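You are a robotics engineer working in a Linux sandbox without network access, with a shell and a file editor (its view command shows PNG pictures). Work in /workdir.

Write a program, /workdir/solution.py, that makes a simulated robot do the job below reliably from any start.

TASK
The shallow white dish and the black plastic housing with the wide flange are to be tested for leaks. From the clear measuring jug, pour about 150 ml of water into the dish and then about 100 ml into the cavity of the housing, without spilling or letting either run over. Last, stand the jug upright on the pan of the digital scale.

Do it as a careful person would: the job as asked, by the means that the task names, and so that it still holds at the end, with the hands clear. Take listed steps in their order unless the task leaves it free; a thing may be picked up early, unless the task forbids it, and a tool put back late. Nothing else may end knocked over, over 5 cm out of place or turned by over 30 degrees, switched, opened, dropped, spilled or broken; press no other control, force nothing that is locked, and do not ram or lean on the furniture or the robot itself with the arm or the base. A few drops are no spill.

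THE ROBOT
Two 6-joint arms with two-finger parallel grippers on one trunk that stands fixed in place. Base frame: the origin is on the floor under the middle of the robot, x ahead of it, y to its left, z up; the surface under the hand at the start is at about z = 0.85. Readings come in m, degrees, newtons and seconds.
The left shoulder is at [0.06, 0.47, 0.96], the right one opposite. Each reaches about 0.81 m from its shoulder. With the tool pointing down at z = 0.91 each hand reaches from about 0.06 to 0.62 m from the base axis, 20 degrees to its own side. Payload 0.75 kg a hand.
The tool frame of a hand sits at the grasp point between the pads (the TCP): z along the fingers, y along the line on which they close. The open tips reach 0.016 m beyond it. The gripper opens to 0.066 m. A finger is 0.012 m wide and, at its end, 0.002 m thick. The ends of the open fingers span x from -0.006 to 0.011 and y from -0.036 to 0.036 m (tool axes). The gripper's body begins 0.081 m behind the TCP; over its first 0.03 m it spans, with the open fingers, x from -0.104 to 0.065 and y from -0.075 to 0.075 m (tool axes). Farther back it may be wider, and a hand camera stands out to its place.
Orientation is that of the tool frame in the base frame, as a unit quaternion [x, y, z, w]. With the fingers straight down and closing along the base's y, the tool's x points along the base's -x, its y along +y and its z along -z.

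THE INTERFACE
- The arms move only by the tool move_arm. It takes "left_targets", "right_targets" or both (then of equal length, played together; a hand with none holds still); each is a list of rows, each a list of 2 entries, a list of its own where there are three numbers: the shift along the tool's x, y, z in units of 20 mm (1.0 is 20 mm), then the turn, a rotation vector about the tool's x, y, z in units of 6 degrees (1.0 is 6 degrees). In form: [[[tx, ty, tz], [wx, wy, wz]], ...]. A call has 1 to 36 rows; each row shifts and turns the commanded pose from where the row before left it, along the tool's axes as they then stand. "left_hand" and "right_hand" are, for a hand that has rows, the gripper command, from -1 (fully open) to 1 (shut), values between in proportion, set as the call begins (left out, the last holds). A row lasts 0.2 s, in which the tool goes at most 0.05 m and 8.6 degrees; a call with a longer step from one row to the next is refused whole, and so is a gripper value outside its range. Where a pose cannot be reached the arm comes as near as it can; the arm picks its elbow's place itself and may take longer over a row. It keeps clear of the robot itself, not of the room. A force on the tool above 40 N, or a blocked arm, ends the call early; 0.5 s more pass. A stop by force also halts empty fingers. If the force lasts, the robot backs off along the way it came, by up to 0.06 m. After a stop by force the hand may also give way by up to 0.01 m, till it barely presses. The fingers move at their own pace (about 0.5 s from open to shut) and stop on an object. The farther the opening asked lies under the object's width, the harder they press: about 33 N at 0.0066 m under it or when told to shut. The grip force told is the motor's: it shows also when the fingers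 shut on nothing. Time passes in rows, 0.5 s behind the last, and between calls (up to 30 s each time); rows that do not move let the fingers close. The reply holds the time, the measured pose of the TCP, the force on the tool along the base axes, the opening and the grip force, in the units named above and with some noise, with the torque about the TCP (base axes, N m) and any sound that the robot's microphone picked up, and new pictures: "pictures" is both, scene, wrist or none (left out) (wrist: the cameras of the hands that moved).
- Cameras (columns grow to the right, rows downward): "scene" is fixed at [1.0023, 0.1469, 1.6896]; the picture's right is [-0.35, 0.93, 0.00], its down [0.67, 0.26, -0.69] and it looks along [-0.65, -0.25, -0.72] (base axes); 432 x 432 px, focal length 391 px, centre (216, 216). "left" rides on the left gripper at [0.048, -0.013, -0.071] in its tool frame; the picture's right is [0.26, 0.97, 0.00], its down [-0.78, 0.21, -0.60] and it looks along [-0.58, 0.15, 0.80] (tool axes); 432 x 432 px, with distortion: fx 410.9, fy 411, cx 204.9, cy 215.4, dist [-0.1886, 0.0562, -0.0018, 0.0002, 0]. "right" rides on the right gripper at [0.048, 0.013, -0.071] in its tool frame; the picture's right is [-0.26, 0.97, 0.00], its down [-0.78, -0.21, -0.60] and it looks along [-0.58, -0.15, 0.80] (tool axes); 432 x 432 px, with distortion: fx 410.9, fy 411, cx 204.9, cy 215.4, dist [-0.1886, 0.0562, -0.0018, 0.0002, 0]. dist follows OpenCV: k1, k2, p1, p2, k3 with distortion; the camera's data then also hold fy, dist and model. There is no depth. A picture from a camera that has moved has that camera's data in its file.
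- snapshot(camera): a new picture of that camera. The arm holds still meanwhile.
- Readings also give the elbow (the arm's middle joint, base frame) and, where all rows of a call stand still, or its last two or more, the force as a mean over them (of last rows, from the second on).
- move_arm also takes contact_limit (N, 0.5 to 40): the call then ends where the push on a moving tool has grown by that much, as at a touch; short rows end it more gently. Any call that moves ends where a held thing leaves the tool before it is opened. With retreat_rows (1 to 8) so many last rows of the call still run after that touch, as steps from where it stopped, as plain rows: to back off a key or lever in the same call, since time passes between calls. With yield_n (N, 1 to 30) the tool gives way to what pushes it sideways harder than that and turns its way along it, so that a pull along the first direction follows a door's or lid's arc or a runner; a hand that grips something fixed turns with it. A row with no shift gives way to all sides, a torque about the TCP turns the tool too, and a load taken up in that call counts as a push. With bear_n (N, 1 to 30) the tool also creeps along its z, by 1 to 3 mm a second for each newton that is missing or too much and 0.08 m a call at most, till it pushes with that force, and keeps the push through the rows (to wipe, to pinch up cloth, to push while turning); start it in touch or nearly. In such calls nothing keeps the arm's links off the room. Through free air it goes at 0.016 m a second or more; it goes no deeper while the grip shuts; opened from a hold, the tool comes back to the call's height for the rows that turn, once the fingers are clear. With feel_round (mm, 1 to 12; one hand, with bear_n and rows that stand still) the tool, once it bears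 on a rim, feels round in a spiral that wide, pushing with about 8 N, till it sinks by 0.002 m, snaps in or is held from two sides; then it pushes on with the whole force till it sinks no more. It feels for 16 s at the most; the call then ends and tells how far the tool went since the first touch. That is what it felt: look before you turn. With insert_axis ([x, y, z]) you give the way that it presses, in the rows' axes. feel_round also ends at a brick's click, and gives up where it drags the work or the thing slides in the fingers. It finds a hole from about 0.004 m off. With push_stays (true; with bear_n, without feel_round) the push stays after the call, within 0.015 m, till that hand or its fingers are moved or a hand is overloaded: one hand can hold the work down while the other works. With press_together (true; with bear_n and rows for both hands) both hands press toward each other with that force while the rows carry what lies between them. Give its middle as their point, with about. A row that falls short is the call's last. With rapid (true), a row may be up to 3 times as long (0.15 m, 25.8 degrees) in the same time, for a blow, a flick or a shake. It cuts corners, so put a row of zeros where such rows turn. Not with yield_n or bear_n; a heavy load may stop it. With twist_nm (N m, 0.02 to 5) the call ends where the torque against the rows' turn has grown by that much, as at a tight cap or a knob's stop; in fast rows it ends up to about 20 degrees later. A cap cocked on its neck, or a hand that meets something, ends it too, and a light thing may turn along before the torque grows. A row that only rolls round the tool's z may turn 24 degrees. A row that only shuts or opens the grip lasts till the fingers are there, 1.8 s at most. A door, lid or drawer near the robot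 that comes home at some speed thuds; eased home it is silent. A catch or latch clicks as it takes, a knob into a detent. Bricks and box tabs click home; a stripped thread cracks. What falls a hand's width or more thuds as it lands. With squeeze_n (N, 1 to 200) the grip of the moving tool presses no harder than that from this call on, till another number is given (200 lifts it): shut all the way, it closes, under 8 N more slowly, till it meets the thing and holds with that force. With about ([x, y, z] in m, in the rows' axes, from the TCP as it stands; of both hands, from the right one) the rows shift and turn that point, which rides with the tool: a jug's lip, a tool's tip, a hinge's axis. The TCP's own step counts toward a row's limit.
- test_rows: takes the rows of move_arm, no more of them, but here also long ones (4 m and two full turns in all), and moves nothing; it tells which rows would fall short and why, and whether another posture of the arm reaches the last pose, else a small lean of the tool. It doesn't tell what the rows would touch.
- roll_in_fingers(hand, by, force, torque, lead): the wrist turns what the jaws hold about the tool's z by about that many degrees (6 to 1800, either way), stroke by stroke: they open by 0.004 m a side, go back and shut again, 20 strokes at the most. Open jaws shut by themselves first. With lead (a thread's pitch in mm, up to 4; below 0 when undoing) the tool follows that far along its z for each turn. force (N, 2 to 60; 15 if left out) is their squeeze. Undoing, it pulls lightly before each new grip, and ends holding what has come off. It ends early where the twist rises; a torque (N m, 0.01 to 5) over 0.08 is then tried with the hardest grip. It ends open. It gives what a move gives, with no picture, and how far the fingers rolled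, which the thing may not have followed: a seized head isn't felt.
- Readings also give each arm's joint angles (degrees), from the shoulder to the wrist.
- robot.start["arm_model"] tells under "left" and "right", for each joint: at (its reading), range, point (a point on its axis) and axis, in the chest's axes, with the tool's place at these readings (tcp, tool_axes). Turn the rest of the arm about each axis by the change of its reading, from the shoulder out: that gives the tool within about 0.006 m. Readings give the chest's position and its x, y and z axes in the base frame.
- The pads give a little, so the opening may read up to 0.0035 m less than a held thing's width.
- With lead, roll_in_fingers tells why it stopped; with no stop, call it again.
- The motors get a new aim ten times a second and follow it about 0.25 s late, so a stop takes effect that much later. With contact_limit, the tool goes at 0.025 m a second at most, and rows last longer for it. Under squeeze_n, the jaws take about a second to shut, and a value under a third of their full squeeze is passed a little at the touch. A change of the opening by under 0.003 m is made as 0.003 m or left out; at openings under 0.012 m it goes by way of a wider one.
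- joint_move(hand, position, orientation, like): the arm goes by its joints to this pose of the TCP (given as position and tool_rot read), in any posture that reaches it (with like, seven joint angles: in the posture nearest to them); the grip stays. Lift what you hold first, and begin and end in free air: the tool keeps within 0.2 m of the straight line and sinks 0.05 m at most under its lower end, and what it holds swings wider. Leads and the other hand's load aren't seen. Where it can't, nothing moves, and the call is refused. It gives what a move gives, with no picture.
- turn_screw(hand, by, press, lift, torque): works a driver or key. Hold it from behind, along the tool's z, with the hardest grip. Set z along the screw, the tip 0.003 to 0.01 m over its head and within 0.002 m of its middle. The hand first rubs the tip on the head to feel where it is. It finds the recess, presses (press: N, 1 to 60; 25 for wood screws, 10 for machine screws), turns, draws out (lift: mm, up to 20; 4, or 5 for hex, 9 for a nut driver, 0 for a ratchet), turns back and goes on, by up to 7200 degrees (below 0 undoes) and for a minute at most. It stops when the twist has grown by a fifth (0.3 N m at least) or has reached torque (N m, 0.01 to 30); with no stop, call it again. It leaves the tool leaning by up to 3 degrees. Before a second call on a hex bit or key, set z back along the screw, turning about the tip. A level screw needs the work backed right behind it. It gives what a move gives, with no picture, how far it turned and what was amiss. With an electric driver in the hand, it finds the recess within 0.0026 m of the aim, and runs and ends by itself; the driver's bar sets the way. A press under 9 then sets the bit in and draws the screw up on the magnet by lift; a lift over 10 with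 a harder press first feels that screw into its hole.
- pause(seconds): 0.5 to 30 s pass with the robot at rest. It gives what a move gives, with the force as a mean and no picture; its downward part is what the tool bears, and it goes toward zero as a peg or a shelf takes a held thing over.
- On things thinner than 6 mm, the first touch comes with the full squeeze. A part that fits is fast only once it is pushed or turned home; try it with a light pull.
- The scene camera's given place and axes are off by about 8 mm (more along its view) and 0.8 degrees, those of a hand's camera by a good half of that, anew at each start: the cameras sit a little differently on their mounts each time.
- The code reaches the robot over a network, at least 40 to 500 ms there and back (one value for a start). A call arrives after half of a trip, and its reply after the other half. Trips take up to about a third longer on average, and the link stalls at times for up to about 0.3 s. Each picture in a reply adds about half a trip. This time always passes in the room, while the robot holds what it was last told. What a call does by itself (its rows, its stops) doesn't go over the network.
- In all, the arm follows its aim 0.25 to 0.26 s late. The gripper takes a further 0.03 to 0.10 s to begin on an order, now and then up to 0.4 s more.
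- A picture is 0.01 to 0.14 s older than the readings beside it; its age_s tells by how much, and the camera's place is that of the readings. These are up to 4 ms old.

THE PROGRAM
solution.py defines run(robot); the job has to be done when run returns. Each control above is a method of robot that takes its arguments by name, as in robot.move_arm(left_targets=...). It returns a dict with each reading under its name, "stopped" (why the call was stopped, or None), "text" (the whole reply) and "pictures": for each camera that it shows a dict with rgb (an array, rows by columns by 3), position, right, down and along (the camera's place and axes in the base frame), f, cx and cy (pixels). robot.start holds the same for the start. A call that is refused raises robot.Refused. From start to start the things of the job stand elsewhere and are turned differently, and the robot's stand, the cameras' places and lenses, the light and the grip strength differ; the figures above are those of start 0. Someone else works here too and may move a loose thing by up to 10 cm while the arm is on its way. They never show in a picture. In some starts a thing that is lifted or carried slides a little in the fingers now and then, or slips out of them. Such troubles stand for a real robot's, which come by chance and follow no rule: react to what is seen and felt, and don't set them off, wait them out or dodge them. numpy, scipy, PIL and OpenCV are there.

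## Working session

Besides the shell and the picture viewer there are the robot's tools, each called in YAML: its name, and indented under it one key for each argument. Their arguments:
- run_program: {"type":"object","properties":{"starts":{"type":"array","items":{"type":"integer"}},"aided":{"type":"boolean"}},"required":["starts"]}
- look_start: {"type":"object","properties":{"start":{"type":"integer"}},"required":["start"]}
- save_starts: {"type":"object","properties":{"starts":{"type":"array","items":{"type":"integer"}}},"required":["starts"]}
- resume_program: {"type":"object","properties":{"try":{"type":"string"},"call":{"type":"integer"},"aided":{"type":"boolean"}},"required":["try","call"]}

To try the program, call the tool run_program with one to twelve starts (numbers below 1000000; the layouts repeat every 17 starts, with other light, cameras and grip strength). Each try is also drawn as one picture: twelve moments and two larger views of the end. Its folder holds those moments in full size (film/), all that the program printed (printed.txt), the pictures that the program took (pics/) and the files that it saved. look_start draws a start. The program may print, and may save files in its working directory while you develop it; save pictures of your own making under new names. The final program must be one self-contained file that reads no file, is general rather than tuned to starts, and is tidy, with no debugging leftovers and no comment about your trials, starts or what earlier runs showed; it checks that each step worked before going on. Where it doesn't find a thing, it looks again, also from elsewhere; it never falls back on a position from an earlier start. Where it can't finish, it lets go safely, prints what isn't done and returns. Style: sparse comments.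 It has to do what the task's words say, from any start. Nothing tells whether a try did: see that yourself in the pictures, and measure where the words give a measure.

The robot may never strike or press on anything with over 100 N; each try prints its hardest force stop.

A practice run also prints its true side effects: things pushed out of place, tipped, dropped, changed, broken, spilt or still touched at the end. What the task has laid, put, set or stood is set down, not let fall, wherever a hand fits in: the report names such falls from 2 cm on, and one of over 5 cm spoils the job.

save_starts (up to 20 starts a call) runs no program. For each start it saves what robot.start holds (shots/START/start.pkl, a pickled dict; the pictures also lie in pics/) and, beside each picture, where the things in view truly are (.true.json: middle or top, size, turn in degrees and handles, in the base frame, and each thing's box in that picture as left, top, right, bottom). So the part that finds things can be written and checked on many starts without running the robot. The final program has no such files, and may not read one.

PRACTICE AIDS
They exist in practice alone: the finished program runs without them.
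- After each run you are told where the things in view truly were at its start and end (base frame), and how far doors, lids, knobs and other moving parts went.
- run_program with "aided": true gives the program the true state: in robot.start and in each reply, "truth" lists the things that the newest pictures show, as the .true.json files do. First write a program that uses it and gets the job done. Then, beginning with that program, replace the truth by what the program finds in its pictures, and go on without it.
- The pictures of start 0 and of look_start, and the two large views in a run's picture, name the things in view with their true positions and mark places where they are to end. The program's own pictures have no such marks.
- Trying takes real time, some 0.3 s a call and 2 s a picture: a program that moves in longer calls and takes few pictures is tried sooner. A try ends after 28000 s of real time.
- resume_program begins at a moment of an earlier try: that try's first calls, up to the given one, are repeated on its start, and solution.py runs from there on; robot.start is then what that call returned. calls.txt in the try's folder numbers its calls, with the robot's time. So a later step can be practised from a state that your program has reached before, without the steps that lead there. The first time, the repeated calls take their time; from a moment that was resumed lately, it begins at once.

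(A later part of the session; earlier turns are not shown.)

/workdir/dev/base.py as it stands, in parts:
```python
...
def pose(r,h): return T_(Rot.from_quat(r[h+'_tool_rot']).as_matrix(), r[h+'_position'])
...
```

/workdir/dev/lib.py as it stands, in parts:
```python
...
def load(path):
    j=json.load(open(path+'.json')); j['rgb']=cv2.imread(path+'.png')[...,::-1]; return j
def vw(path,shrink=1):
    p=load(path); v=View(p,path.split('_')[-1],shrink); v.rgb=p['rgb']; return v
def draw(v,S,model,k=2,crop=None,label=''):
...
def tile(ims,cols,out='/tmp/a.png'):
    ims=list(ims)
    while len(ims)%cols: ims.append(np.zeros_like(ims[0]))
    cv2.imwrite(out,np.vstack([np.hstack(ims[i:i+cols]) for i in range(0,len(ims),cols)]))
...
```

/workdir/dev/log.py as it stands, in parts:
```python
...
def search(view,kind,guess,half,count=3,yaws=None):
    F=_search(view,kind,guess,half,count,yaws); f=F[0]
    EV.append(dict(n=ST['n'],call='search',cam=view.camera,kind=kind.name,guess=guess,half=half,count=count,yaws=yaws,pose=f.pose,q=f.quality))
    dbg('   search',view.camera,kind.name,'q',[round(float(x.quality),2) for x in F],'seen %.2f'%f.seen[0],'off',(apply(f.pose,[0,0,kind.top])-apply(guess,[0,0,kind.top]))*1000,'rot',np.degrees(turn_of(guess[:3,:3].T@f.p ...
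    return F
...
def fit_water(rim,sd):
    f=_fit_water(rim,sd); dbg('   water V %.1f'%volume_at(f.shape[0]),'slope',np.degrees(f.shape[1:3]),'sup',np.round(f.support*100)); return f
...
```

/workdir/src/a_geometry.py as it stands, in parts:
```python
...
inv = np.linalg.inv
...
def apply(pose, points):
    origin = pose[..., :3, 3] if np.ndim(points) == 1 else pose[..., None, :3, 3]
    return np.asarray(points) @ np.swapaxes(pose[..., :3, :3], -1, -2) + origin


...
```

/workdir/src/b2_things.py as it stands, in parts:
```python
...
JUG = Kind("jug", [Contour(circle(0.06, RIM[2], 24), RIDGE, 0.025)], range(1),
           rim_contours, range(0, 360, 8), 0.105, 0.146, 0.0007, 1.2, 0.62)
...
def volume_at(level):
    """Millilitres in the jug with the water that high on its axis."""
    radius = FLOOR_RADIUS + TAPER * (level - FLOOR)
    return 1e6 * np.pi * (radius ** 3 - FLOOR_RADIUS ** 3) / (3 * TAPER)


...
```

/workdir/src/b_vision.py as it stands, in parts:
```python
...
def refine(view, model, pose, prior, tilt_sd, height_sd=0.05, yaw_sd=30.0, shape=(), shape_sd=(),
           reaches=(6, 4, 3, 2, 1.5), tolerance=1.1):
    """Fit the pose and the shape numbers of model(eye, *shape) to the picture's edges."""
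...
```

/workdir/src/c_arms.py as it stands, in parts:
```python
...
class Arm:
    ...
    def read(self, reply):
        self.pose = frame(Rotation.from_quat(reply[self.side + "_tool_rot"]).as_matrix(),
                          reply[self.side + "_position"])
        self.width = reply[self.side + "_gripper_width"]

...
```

```bash
cd /workdir && for r in 004_start5 005_start5 006_start5 007_start13 007_start5 007_start9 003_start9; do echo == $r; cut -c1-170 runs/$r/printed.txt | head -24; done 2>/dev/null | head -150
```

```text
== 004_start5
side [ 34.233  -11.5239 122.3178  -2.0158  65.3286 116.0124]
side at t 5.5 pos [ 0.3065 -0.3096  0.9678] err mm [0.8 0.9 7.8] rot [ 0.7 -0.5 -0. ] q [34.1, -12.2, 0.0, 121.6, -1.6, 66.0, 115.7] F [1.7, 0.2, 7.1] w 0.05 0.0
     {'centre': [0.364, -0.318, 0.922], 'yaw': -81.0, 'tilt': 0, 'foot_top_z': [0.85, 0.995], 'handles': [[0.376, -0.398, 0.93]]}
side shut t 8.4 pos [ 0.3063 -0.3097  0.9664] err mm [0.6 0.8 6.4] rot [ 0.7 -0.4  0.1] q [34.1, -12.2, 0.0, 121.7, -1.6, 65.8, 115.6] F [0.3, -0.9, 6.0] w 0.0027 25.3
     {'centre': [0.365, -0.304, 0.924], 'yaw': -67.0, 'tilt': 2, 'foot_top_z': [0.849, 0.999], 'handles': [[0.397, -0.378, 0.932]]}
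side lifted t 11.9 pos [ 0.3029 -0.3122  1.0081] err mm [ -2.8  -1.7 -11.9] rot [-1.   1.9 -0. ] q [34.1, -13.2, 0.0, 114.4, -1.5, 77.1, 115.3] F [0.9, 0.7, -14.7] w 0.00
     {'centre': [0.36, -0.308, 0.963], 'yaw': -67.0, 'tilt': 1, 'foot_top_z': [0.889, 1.037], 'handles': [[0.392, -0.382, 0.971]]}
side tilt30 t 15.3 pos [ 0.2981 -0.2892  1.0214] err mm [-4.1 -1.1 -3.2] rot [0.6 1.  0.3] q [52.6, -1.3, 0.0, 103.9, -23.5, 95.1, 133.4] F [-8.5, -12.7, -11.6] w 0.0027 
     {'centre': [0.358, -0.304, 0.983], 'yaw': -63.0, 'tilt': 29, 'foot_top_z': [0.871, 1.095], 'handles': [[0.389, -0.364, 1.027]]}
side tilt55 t 18.4 pos [ 0.2965 -0.2715  1.0163] err mm [-2.8 -1.8 -3. ] rot [0.7 1.4 0.3] q [60.8, 13.2, 0.0, 97.3, -35.9, 110.5, 138.7] F [-7.4, -16.0, -8.2] w 0.0027 2
     {'centre': [0.358, -0.3, 0.989], 'yaw': -54.0, 'tilt': 54, 'foot_top_z': [0.866, 1.113], 'handles': [[0.387, -0.335, 1.056]]}
side wait t 18.4 pos [ 0.2965 -0.2715  1.0163] err mm [-2.8 -1.8 -3. ] rot [0.7 1.4 0.3] q [60.8, 13.2, 0.0, 97.3, -35.9, 110.5, 138.7] F [-7.4, -16.0, -8.2] w 0.0027 24.
     {'centre': [0.358, -0.299, 0.99], 'yaw': -54.0, 'tilt': 54, 'foot_top_z': [0.866, 1.114], 'handles': [[0.387, -0.334, 1.056]]}
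side back t 29.5 pos [ 0.3063 -0.3089  1.014 ] err mm [ 0.6  1.6 -6. ] rot [-0.6  1.2 -0. ] q [34.4, -13.1, 0.0, 113.1, -1.7, 77.4, 115.7] F [12.1, 9.6, 1.5] w 0.0027 24.
     {'centre': [0.364, -0.304, 0.969], 'yaw': -67.0, 'tilt': 0, 'foot_top_z': [0.897, 1.042], 'handles': [[0.395, -0.378, 0.977]]}
side down t 33.2 pos [ 0.3063 -0.3096  0.9667] err mm [0.6 0.9 6.7] rot [ 0.7 -0.5  0.1] q [34.2, -12.2, 0.0, 121.7, -1.7, 65.8, 115.7] F [4.9, 3.6, 18.3] w 0.0027 24.9
     {'centre': [0.365, -0.305, 0.924], 'yaw': -68.0, 'tilt': 2, 'foot_top_z': [0.849, 0.998], 'handles': [[0.395, -0.379, 0.931]]}
back [ 21.3649  -6.6448 117.2322   3.8981  67.0923  31.9198]
back at t 42.8 pos [ 0.3494 -0.3444  0.9657] err mm [ 1.6 -0.4  5.7] rot [ 0.6 -0.5 -0.3] q [20.9, -7.2, 0.0, 116.7, 4.3, 67.4, 31.6] F [2.3, 1.2, 7.0] w 0.0493 0.1
     {'centre': [0.366, -0.304, 0.922], 'yaw': -67.0, 'tilt': 0, 'foot_top_z': [0.85, 0.995], 'handles': [[0.397, -0.378, 0.93]]}
back shut t 45.6 pos [ 0.3491 -0.3443  0.9639] err mm [ 1.3 -0.3  3.9] rot [ 0.7 -0.4 -0.2] q [20.8, -7.0, 0.0, 116.9, 4.5, 67.2, 31.3] F [0.9, -0.5, 7.3] w 0.0027 24.4
     {'centre': [0.365, -0.299, 0.924], 'yaw': -65.0, 'tilt': 2, 'foot_top_z': [0.847, 1.001], 'handles': [[0.399, -0.372, 0.929]]}
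back lifted t 49.1 pos [ 0.3479 -0.3456  1.0063] err mm [  0.1  -1.6 -13.7] rot [-0.4  2.   0. ] q [20.9, -7.8, 0.0, 109.3, 4.0, 78.3, 32.1] F [-0.3, 0.4, -14.9] w 0.0027
     {'centre': [0.362, -0.301, 0.965], 'yaw': -65.0, 'tilt': 2, 'foot_top_z': [0.889, 1.04], 'handles': [[0.396, -0.374, 0.97]]}
== 005_start5
at [0.364, -0.318, 0.922] yaw -81.0 tilt 0 [0.85, 0.995] [0.376, -0.398, 0.93] tcp [ 0.3088 -0.3193  0.9616] err [0.4 1.7 6.6] F [2.2, -0.7, 7.1] 0.0 0.05
shut 200 [0.364, -0.305, 0.924] yaw -68.0 tilt 2 [0.849, 0.999] [0.393, -0.38, 0.931] tcp [ 0.3086 -0.3191  0.9599] err [0.2 1.9 4.9] F [1.1, -0.4, 6.0] 25.0 0.004
lifted [0.359, -0.309, 0.969] yaw -68.0 tilt 2 [0.895, 1.043] [0.388, -0.383, 0.976] tcp [ 0.3055 -0.3219  1.0082] err [ -2.9  -0.9 -11.8] F [-0.1, -0.4, -14.8] 25.5 0.00
tilt [0.352, -0.295, 0.984] yaw -57.0 tilt 42 [0.861, 1.107] [0.387, -0.344, 1.038] tcp [ 0.2984 -0.2775  1.0257] err [-2.9 -1.8 -2.4] F [-6.6, -14.8, -8.8] 25.2 0.0042
wait [0.353, -0.293, 0.985] yaw -57.0 tilt 41 [0.862, 1.108] [0.387, -0.342, 1.039] tcp [ 0.2989 -0.2757  1.0267] err [-2.4 -0.  -1.4] F [-2.4, -7.1, -4.7] 24.4 0.0042
back [0.359, -0.298, 0.972] yaw -65.0 tilt 13 [0.88, 1.063] [0.393, -0.37, 0.96] tcp [ 0.3083 -0.3208  1.0142] err [-0.1  0.2 -5.8] F [12.6, 8.7, 1.5] 25.2 0.0042
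over platform [0.158, -0.093, 0.968] yaw -85.0 tilt 11 [0.878, 1.057] [0.165, -0.174, 0.961] tcp [ 0.1082 -0.0952  1.0127] err [ 54.6 -45.2   2.7] F [-0.1, -16.8, -12.1] 
z 0.860 [0.157, -0.09, 0.933] yaw -85.0 tilt 11 [0.843, 1.024] [0.165, -0.17, 0.925] tcp [ 0.1075 -0.0924  0.9788] err [ 53.9 -42.4   8.8] F [-1.0, 3.1, 2.1] 25.1 0.0042
z 0.850 [0.157, -0.09, 0.922] yaw -85.0 tilt 11 [0.832, 1.013] [0.165, -0.17, 0.915] tcp [ 0.1078 -0.0925  0.9679] err [ 54.2 -42.5   7.9] F [-0.4, 4.0, 2.6] 25.0 0.0042
z 0.840 [0.157, -0.089, 0.914] yaw -85.0 tilt 11 [0.823, 1.004] [0.165, -0.169, 0.906] tcp [ 0.1076 -0.0923  0.9591] err [ 54.  -42.3   9.1] F [-0.7, 4.1, 2.0] 24.6 0.004
z 0.835 [0.157, -0.089, 0.91] yaw -85.0 tilt 11 [0.82, 1.001] [0.165, -0.169, 0.902] tcp [ 0.1076 -0.0914  0.9552] err [ 54.  -41.4  10.2] F [-0.4, 5.0, 4.9] 25.3 0.0042
z 0.830 [0.156, -0.088, 0.909] yaw -85.0 tilt 10 [0.821, 0.998] [0.163, -0.168, 0.902] tcp [ 0.1058 -0.0902  0.9531] err [ 52.2 -40.2  13.1] F [-2.6, 5.4, 9.7] 25.0 0.004
z 0.825 [0.155, -0.087, 0.908] yaw -85.0 tilt 9 [0.821, 0.995] [0.162, -0.167, 0.903] tcp [ 0.1049 -0.0883  0.9518] err [ 51.3 -38.3  16.8] F [-3.3, 7.1, 12.3] 24.7 0.004
z 0.820 [0.154, -0.085, 0.908] yaw -85.0 tilt 8 [0.823, 0.992] [0.161, -0.165, 0.904] tcp [ 0.1037 -0.0864  0.9498] err [ 50.1 -36.4  19.8] F [-4.1, 9.5, 14.9] 25.0 0.004
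down [0.419, -0.34, 0.926] yaw -65.0 tilt 7 [0.842, 1.01] [0.453, -0.414, 0.924] tcp [ 0.3648 -0.36    0.9713] err [ 56.4 -39.   11.3] F [1.9, 1.8, 11.5] 24.3 0.004
STOP time_s: 78.1
left_position: [0.2773, 0.0872, 1.1215]
left_tool_rot: [0.0, 1.0, 0.006, -0.002]
left_force: [1.1, -0.6, 0.0]
left_ft_torque: [-0.02, 0.02, 0.02]
left_gripper_width: 0.0659
left_grip_force: 0.0
left_joint angles: [60.5, 20.3, 0.0, 50.1, -0.2, 110.3, 60.4]
left_elbow: [0.1391, 0.3308, 1.221]
== 006_start5
== p-32 l30 200 x_tool [-0.4907 -0.7146 -0.4986] q [ 37.1114 -19.0946 132.9836 -31.0646  51.0229  77.9004]
at c [0.364, -0.318, 0.922] yaw -81.0 tilt 0 h [ 0.012 -0.08   0.008] | nominal c [ 0.364 -0.318  0.921] yaw -81 tilt 0.4 w 0.05 0.0 t 14.0
shut c [0.357, -0.313, 0.925] yaw -68.0 tilt 3 h [ 0.03  -0.074  0.006] | nominal c [ 0.364 -0.317  0.921] yaw -81 tilt 0.5 w 0.005 24.9 t 18.0
lifted c [0.361, -0.318, 0.981] yaw -74.0 tilt 5 h [ 0.021 -0.077  0.012] | nominal c [ 0.361 -0.32   0.978] yaw -81 tilt 2.1 w 0.0032 24.5 t 22.7
tilt c [0.359, -0.309, 0.997] yaw -67.0 tilt 57 h [ 0.016 -0.035  0.071] | nominal c [ 0.36  -0.311  0.999] yaw -80 tilt 55.3 w 0.0032 24.4 t 30.5
wait c [0.359, -0.308, 0.998] yaw -67.0 tilt 57 h [ 0.016 -0.035  0.071] | nominal c [ 0.361 -0.31   1.   ] yaw -80 tilt 55.3 w 0.0032 24.4 t 37.4
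back c [0.364, -0.315, 0.988] yaw -75.0 tilt 5 h [ 0.02  -0.077  0.011] | nominal c [ 0.363 -0.317  0.985] yaw -81 tilt 1.6 w 0.0032 24.9 t 45.2
down c [0.365, -0.314, 0.928] yaw -75.0 tilt 7 h [ 0.02  -0.078  0.01 ] | nominal c [ 0.365 -0.316  0.924] yaw -81 tilt 0.9 w 0.0032 25.1 t 50.0
free c [0.364, -0.318, 0.922] yaw -86.0 tilt 0 h [ 0.006 -0.08   0.008] | nominal c [ 0.364 -0.317  1.035] yaw -81 tilt 1.0 w 0.0496 0.1 t 55.8
== p-32 l30 12 x_tool [-0.4907 -0.7146 -0.4986] q [ 39.1726 -17.9022 131.9577 -32.451   54.2819  84.9115]
at c [0.364, -0.318, 0.922] yaw -86.0 tilt 0 h [ 0.006 -0.08   0.008] | nominal c [ 0.364 -0.317  0.92 ] yaw -86 tilt 0.2 w 0.0496 0.1 t 64.7
shut c [0.353, -0.312, 0.923] yaw -67.0 tilt 0 h [ 0.031 -0.074  0.007] | nominal c [ 0.364 -0.318  0.92 ] yaw -86 tilt 0.6 w 0.0065 15.0 t 70.6
lifted c [0.354, -0.318, 0.977] yaw -71.0 tilt 8 h [ 0.026 -0.074  0.019] | nominal c [ 0.36  -0.318  0.979] yaw -86 tilt 1.9 w 0.0053 11.9 t 75.5
tilt c [0.361, -0.311, 0.994] yaw -72.0 tilt 54 h [ 0.014 -0.039  0.069] | nominal c [ 0.362 -0.31   1.   ] yaw -85 tilt 55.1 w 0.0034 12.7 t 83.1
wait c [0.36, -0.31, 0.995] yaw -72.0 tilt 55 h [ 0.015 -0.038  0.069] | nominal c [ 0.362 -0.309  1.   ] yaw -85 tilt 55.5 w 0.0034 11.8 t 90.0
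back c [0.359, -0.314, 0.98] yaw -74.0 tilt 5 h [ 0.021 -0.077  0.015] | nominal c [ 0.364 -0.315  0.985] yaw -86 tilt 1.5 w 0.0044 13.1 t 97.5
down c [0.361, -0.312, 0.924] yaw -76.0 tilt 1 h [ 0.02  -0.078  0.007] | nominal c [ 0.366 -0.316  0.927] yaw -86 tilt 1.0 w 0.004 12.6 t 102.2
free c [0.362, -0.312, 0.922] yaw -77.0 tilt 0 h [ 0.018 -0.079  0.008] | nominal c [ 0.363 -0.317  1.036] yaw -86 tilt 0.9 w 0.05 0.1 t 108.2
== p-32 l0 200 x_tool [-0.5299 -0.848   0.    ] q [ 20.9135  -8.98   118.6925   3.5672  67.5646  38.6302]
at c [0.362, -0.312, 0.922] yaw -77.0 tilt 0 h [ 0.018 -0.079  0.008] | nominal c [ 0.361 -0.313  0.919] yaw -77 tilt 0.5 w 0.05 0.1 t 121.5
shut c [0.359, -0.309, 0.923] yaw -72.0 tilt 1 h [ 0.025 -0.077  0.006] | nominal c [ 0.361 -0.313  0.918] yaw -77 tilt 0.6 w 0.0027 25.5 t 125.2
lifted c [0.359, -0.309, 0.983] yaw -72.0 tilt 2 h [ 0.025 -0.076  0.006] | nominal c [ 0.361 -0.312  0.979] yaw -77 tilt 2.4 w 0.0027 25.3 t 129.9
tilt c [0.353, -0.298, 0.997] yaw -65.0 tilt 53 h [ 0.019 -0.039  0.068] | nominal c [ 0.358 -0.302  1.001] yaw -75 tilt 54.9 w 0.0027 25.3 t 137.7
wait c [0.353, -0.297, 0.997] yaw -65.0 tilt 53 h [ 0.019 -0.039  0.068] | nominal c [ 0.359 -0.302  1.001] yaw -75 tilt 55.0 w 0.0027 25.1 t 144.6
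== 007_start13
plan 1.1253992049455217 290
view [ 30.    55.     0.33 -20.  ] 0.489182423514737
lifted c [0.33, -0.346, 0.968] yaw -100.0 tilt 4 h [-0.014 -0.078  0.012] | nom [ 0.327 -0.342  0.978] yaw -100 tilt 2.0 w 0.0025
carry 0.17255196497439443
view [190.    25.     0.36 -20.  ] 0.54
hover c [0.479, 0.033, 0.969] yaw 108.0 tilt 47 h [-0.016  0.047  0.064] | nom [0.483 0.028 0.981] yaw 109 tilt 49.1 w 0.0025
lip off [0.0098 0.0003 0.016 ] 3
th 58 c [0.49, 0.031, 0.986] yaw 108.0 tilt 58 h [-0.011  0.035  0.072] | nom [0.497 0.024 0.999] yaw 110 tilt 60.4 w 0.0025
th 62 c [0.49, 0.03, 0.984] yaw 108.0 tilt 62 h [-0.009  0.03   0.075] | nom [0.498 0.023 0.997] yaw 110 tilt 64.4 w 0.0025
th 66 c [0.491, 0.028, 0.982] yaw 108.0 tilt 66 h [-0.008  0.025  0.076] | nom [0.5   0.02  0.995] yaw 110 tilt 68.1 w 0.0025
th 70 c [0.491, 0.025, 0.979] yaw 107.0 tilt 70 h [-0.006  0.02   0.078] | nom [0.501 0.016 0.992] yaw 110 tilt 72.5 w 0.0025
end c [0.491, 0.025, 0.978] yaw 107.0 tilt 70 h [-0.006  0.019  0.078] | nom [0.501 0.016 0.991] yaw 110 tilt 72.6 w 0.0025
back c [0.491, 0.033, 0.989] yaw 108.0 tilt 48 h [-0.015  0.046  0.065] | nom [0.496 0.028 1.001] yaw 109 tilt 50.0 w 0.0025
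plan 1.1922734960714962 200
place 0.9965175453559834
carry 0.6724933783213298
down c [0.095, 0.004, 0.909] yaw 170.0 tilt 1 h [-0.08   0.014  0.005] | nom [0.091 0.004 0.917] yaw 170 tilt 0.3 w 0.0025
free c [0.096, 0.003, 0.905] yaw 170.0 tilt 0 h [-0.079  0.015  0.008] | nom [0.089 0.002 0.979] yaw 170 tilt 2.2 w 0.0498
view [350.    65.     0.33  20.  ] -0.3633333333333334
lifted c [0.088, -0.001, 0.957] yaw 167.0 tilt 3 h [-0.078  0.019  0.011] | nom [0.096 0.004 0.959] yaw 170 tilt 1.2 w 0.0025
carry 0.7493178049723308
view [280.    25.     0.36 -45.  ] 0.04892233086504283
hover c [0.433, 0.294, 1.038] yaw 16.0 tilt 47 h [0.048 0.014 0.064] | nom [0.437 0.294 1.046] yaw 19 tilt 48.8 w 0.0025
lip off [ 0.0071 -0.0037  0.0108] 3
== 007_start5
plan 1.1873680869738261 120
view [150.    55.     0.33   0.  ] 0.6058490901814035
lifted c [0.358, -0.318, 0.971] yaw -77.0 tilt 2 h [ 0.019 -0.078  0.005] | nom [ 0.362 -0.323  0.972] yaw -81 tilt 1.6 w 0.0027
carry 0.8967794967614092
view [150.    25.     0.42   0.  ] -0.5866666666666667
hover c [0.606, -0.237, 0.965] yaw -53.0 tilt 46 h [ 0.032 -0.041  0.061] | nom [ 0.61  -0.229  0.98 ] yaw -59 tilt 48.6 w 0.0027
lip off [0.0202 0.0157 0.0181] 4
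th 58 c [0.626, -0.218, 0.978] yaw -50.0 tilt 57 h [ 0.026 -0.029  0.07 ] | nom [ 0.629 -0.207  0.992] yaw -57 tilt 60.5 w 0.0027
th 62 c [0.626, -0.215, 0.978] yaw -49.0 tilt 61 h [ 0.024 -0.025  0.073] | nom [ 0.628 -0.203  0.993] yaw -58 tilt 64.5 w 0.0027
th 66 c [0.624, -0.215, 0.974] yaw -47.0 tilt 65 h [ 0.021 -0.019  0.075] | nom [ 0.626 -0.202  0.987] yaw -57 tilt 68.8 w 0.0027
th 70 c [0.624, -0.211, 0.976] yaw -47.0 tilt 69 h [ 0.018 -0.016  0.077] | nom [ 0.625 -0.198  0.989] yaw -58 tilt 72.5 w 0.0027
end c [0.624, -0.211, 0.975] yaw -46.0 tilt 69 h [ 0.017 -0.016  0.077] | nom [ 0.624 -0.197  0.989] yaw -58 tilt 72.6 w 0.0025
back c [0.629, -0.217, 0.96] yaw -50.0 tilt 47 h [ 0.033 -0.039  0.063] | nom [ 0.632 -0.209  0.975] yaw -56 tilt 50.1 w 0.0025
plan 1.1922734883570445 190
place 0.9951433538162386
carry 0.5591306808196772
down c [0.122, -0.001, 0.907] yaw -6.0 tilt 6 h [ 0.081 -0.008  0.   ] | nom [0.135 0.003 0.921] yaw -10 tilt 1.4 w 0.0025
free c [0.116, -0.005, 0.905] yaw -6.0 tilt 0 h [ 0.08  -0.008  0.008] | nom [ 0.134 -0.001  0.973] yaw -10 tilt 1.9 w 0.0502
view [120.    55.     0.33   0.  ] 0.6366666666666667
lifted c [0.123, 0.0, 0.947] yaw -3.0 tilt 6 h [ 0.079 -0.006  0.013] | nom [ 0.115 -0.006  0.954] yaw -6 tilt 1.9 w 0.0034
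carry 0.8126179377237956
view [270.    25.     0.42 -45.  ] 0.02166666666666678
hover c [0.491, 0.32, 1.045] yaw 7.0 tilt 50 h [0.045 0.005 0.066] | nom [0.49  0.318 1.04 ] yaw 10 tilt 47.5 w 0.0034
lip off [ 0.0003 -0.0053  0.0096] 0
== 007_start9
plan 0.6090726441439188 130
view [240.    55.     0.33   0.  ] 0.6558490901814036
lifted c [0.39, -0.295, 0.964] yaw 5.0 tilt 2 h [0.08  0.007 0.004] | nom [ 0.388 -0.291  0.968] yaw 6 tilt 2.5 w 0.0027
carry 0.28210019231106476
view [160.    25.     0.42 -20.  ] -0.6866666666666668
hover c [0.656, -0.17, 0.991] yaw -52.0 tilt 53 h [ 0.026 -0.034  0.069] | nom [ 0.652 -0.174  0.979] yaw -48 tilt 48.6 w 0.0027
lip off [-0.0058 -0.0066  0.0056] -3
Traceback (most recent call last):
  File "solution.py", line 447, in run
    pour(R,dish,0.872,0.2,head,short,[58,62,66,70])
    ~~~~^^^^^^^^^^^^^^^^^^^^^^^^^^^^^^^^^^^^^^^^^^^
  File "solution.py", line 432, in pour
    a.line(shifted(PP(th+dth),off)@G,0.01,2.0); rep(a,'th %d'%th,snap(robot,o.side,'th%d'%th,arms))
    ~~~~~~^^^^^^^^^^^^^^^^^^^^^^^^^^^^^^^^^^^^
  File "solution.py", line 193, in line
    self.follow(eased(self.aim, goal, speed, turning), **options)
    ~~~~~~~~~~~^^^^^^^^^^^^^^^^^^^^^^^^^^^^^^^^^^^^^^^^^^^^^^^^^^
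  File "solution.py", line 190, in follow
    raise Blocked(f"the {self.side} arm was stopped ({reply['stopped'] or 'out of reach'})")
<run_path>.Blocked: the right arm was stopped (stopped in row 4 (right hand): the force on the tool passed its limit at 40 N (the readings are from after the stop); the c
```

```bash
cd /workdir && cat > dev/ev.py <<'E'
exec(open('/workdir/dev/lib.py').read())
for f in ('c_arms','d_planning'): exec(compile(open(f'/workdir/src/{f}.py').read(),f,'exec'))
def events(run):
    """search events with their picture path"""
    EV=pickle.load(open(f'/workdir/runs/{run}/log.pkl','rb')); pics=sorted(p[:-4] for p in glob.glob(f'/workdir/runs/{run}/pics/*.png') if not p.split('/')[-1].startswith('000'))
    k=-1; out=[]; last=None
    for e in EV:
        if e['call']=='snapshot': k+=1; last=e
        elif e['call']=='search' and k>=0: out.append(dict(e,path=pics[k],snap=last))
    return out
E
cat > /tmp/w.py <<'E'
exec(open('/workdir/dev/ev.py').read())
ims=[]
for e in events('009_start12'):
    if e['n'] in (2,14,88,140,152,213) and e['kind']=='jug':
        v=vw(e['path']); rim=search(v,JUG,e['pose'],(0.005,0.005,0.005),1,range(1))[0]; f=fit_water(rim,0.08)
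        print(e['n'],e['path'][-10:],volume_at(f.shape[0]),np.degrees(f.shape[1:]),f.support,apply(inv(f.pose),v.pose[:3,3]))
        ims.append(draw(v,f,jug_contours,k=2,crop=520,label='%d V%.0f'%(e['n'],volume_at(f.shape[0]))))
tile(ims,3)
E
python3 /tmp/w.py
```

```text
2 /003_right 321.6889462332125 [ 0.4329 -0.3414] [0.9322 0.75   1.     0.75  ] [-0.057  -0.1325  0.2921]
14 s/018_left 330.83749326352853 [-0.0248 -0.8007] [0.7158 0.9259 0.6897 0.9583] [-0.1749  0.0988  0.3055]
88 s/112_left 184.49473130674966 [5.5275 8.7991] [0.7944 0.9615 1.     0.9583] [-0.2     0.0635  0.3453]
140 s/170_left 185.05856031391036 [-0.627   0.0872] [0.9722 1.     0.9667 0.9583] [-0.1505  0.0958  0.3035]
152 /183_right 167.28402427049087 [ 0.0726 -2.0145] [0.8156 0.8077 0.931  0.9167] [-0.1347 -0.1713  0.3125]
213 /252_right 62.25259594810101 [ 3.7771 -6.4919] [0.7676 0.8846 0.8276 1.    ] [-0.1667 -0.1326  0.3128]
```

View /tmp/a.png

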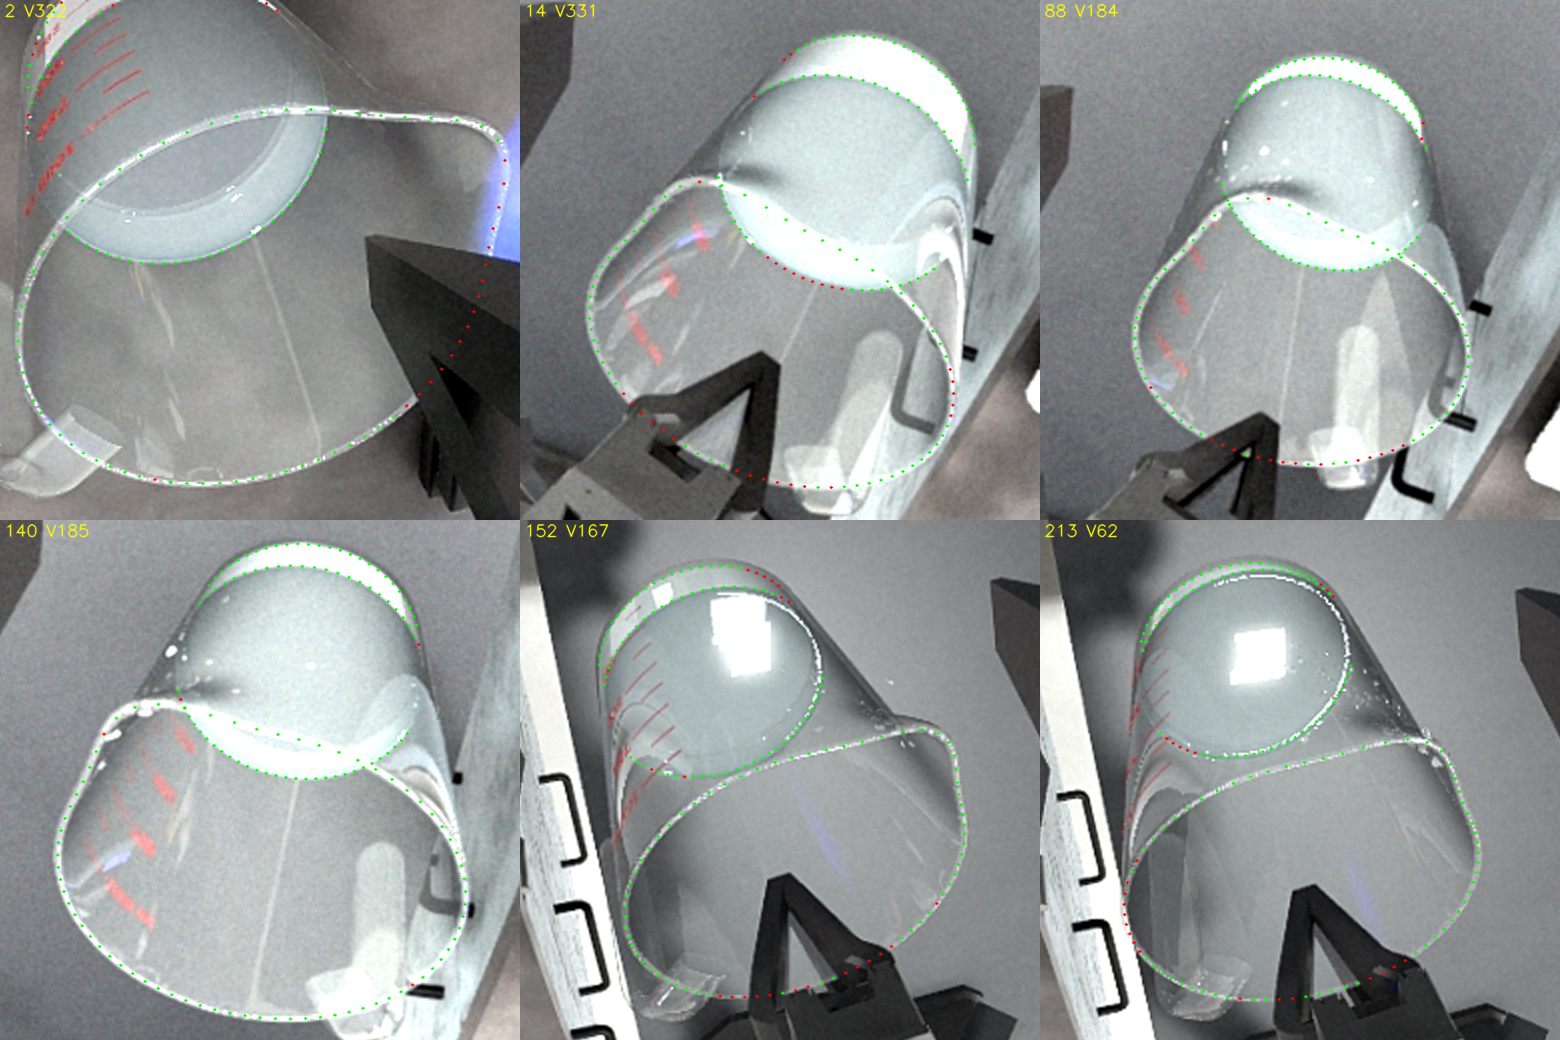

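```bash
cd /workdir && cat > /tmp/w.py <<'E'
exec(open('/workdir/dev/ev.py').read())
ims=[]
for e in events('009_start12'):
    if e['n'] in (156,159,162,175,202,205) and e['kind']=='jug':
        v=vw(e['path']); rim=refine(v,rim_contours,e['pose'],e['pose'],0.01,reaches=(1.5,))
        print(e['n'],e['path'][-10:],apply(inv(e['guess']),v.pose[:3,3]))
        ims.append(draw(v,rim,rim_contours,k=1.2,label='%d q%.2f'%(e['n'],e['q'])))
tile(ims,3)
E
python3 /tmp/w.py
```

```text
156 /187_right [ 0.0224 -0.1501  0.4467]
159 /191_right [ 0.0733 -0.2312  0.3605]
162 /194_right [-0.0093 -0.0212  0.4695]
175 /209_right [ 0.0218 -0.0943  0.4724]
202 /239_right [ 0.0727 -0.1948  0.4049]
205 /243_right [ 0.0409 -0.0893  0.4692]
```

View /tmp/a.png

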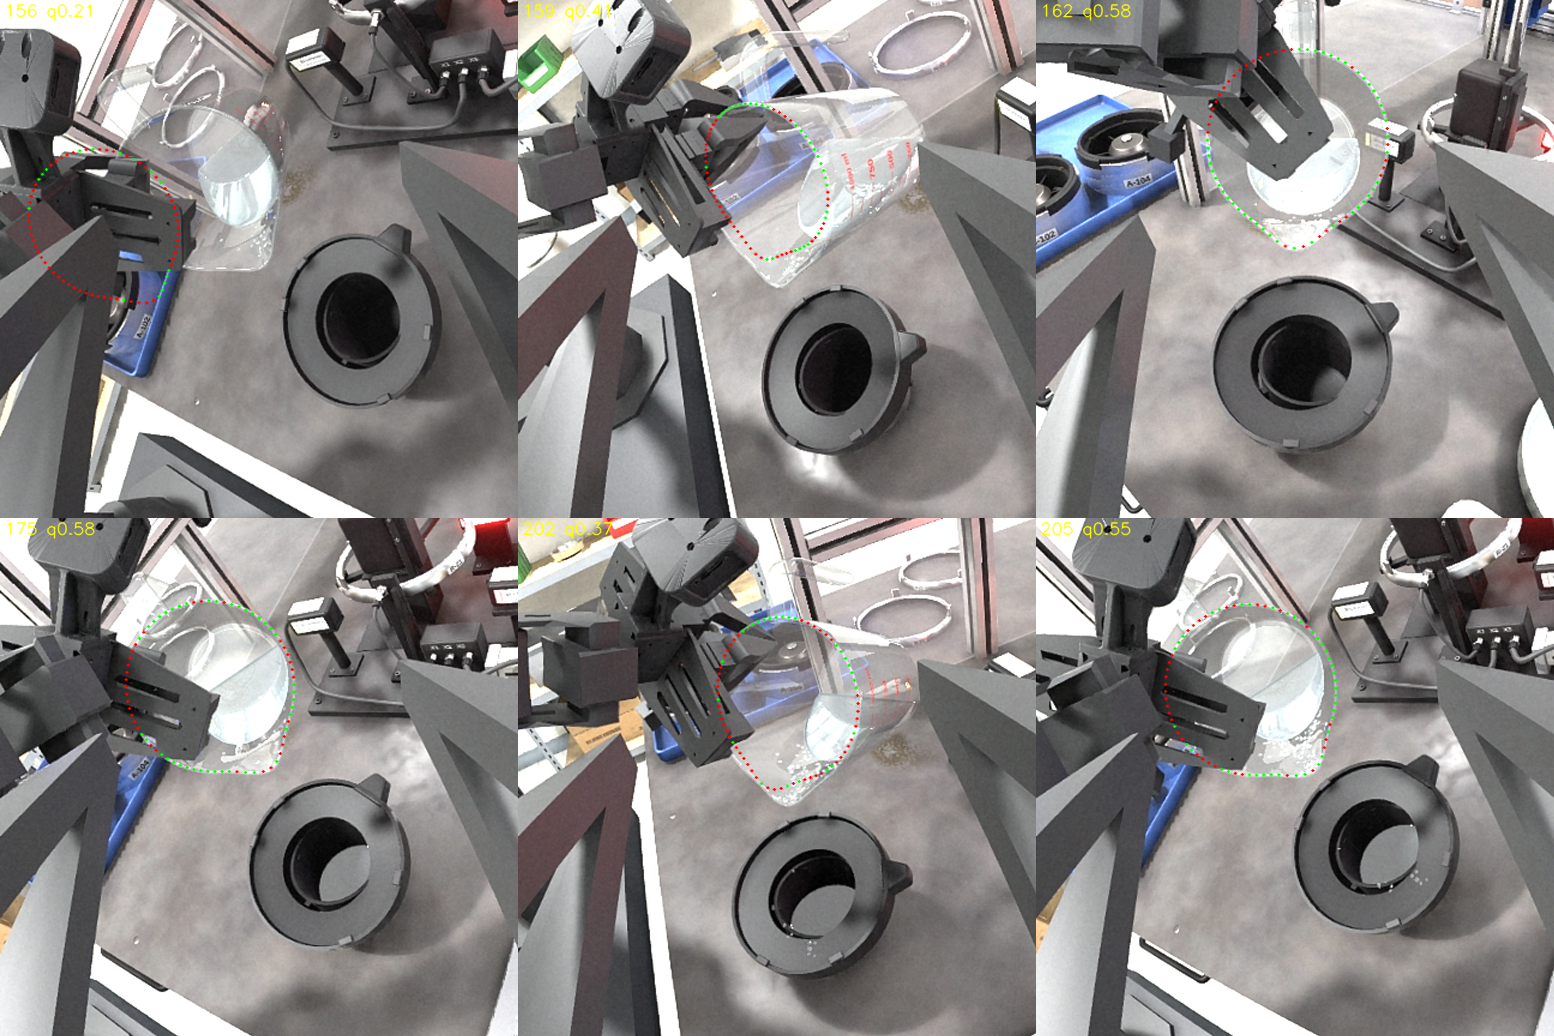

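```bash
cd /workdir && cat > /tmp/w.py <<'E'
exec(open('/workdir/dev/ev.py').read())
ims=[]
for e in events('009_start5'):
    if e['n'] in (16,18,20,81,83,85) and e['kind']=='jug':
        v=vw(e['path']); rim=refine(v,rim_contours,e['pose'],e['pose'],0.01,reaches=(1.5,))
        print(e['n'],e['path'][-10:],apply(inv(e['guess']),v.pose[:3,3]))
        ims.append(draw(v,rim,rim_contours,k=1.2,label='%d q%.2f'%(e['n'],e['q'])))
tile(ims,3)
E
python3 /tmp/w.py
```

```text
16 s/021_left [-0.1733 -0.118   0.3203]
18 s/023_left [-0.0905 -0.1824  0.3162]
20 s/026_left [-0.2295 -0.0174  0.3543]
81 s/102_left [-0.1704 -0.1146  0.3238]
83 s/104_left [-0.089  -0.1809  0.3194]
85 s/106_left [-0.229  -0.0163  0.3605]
```

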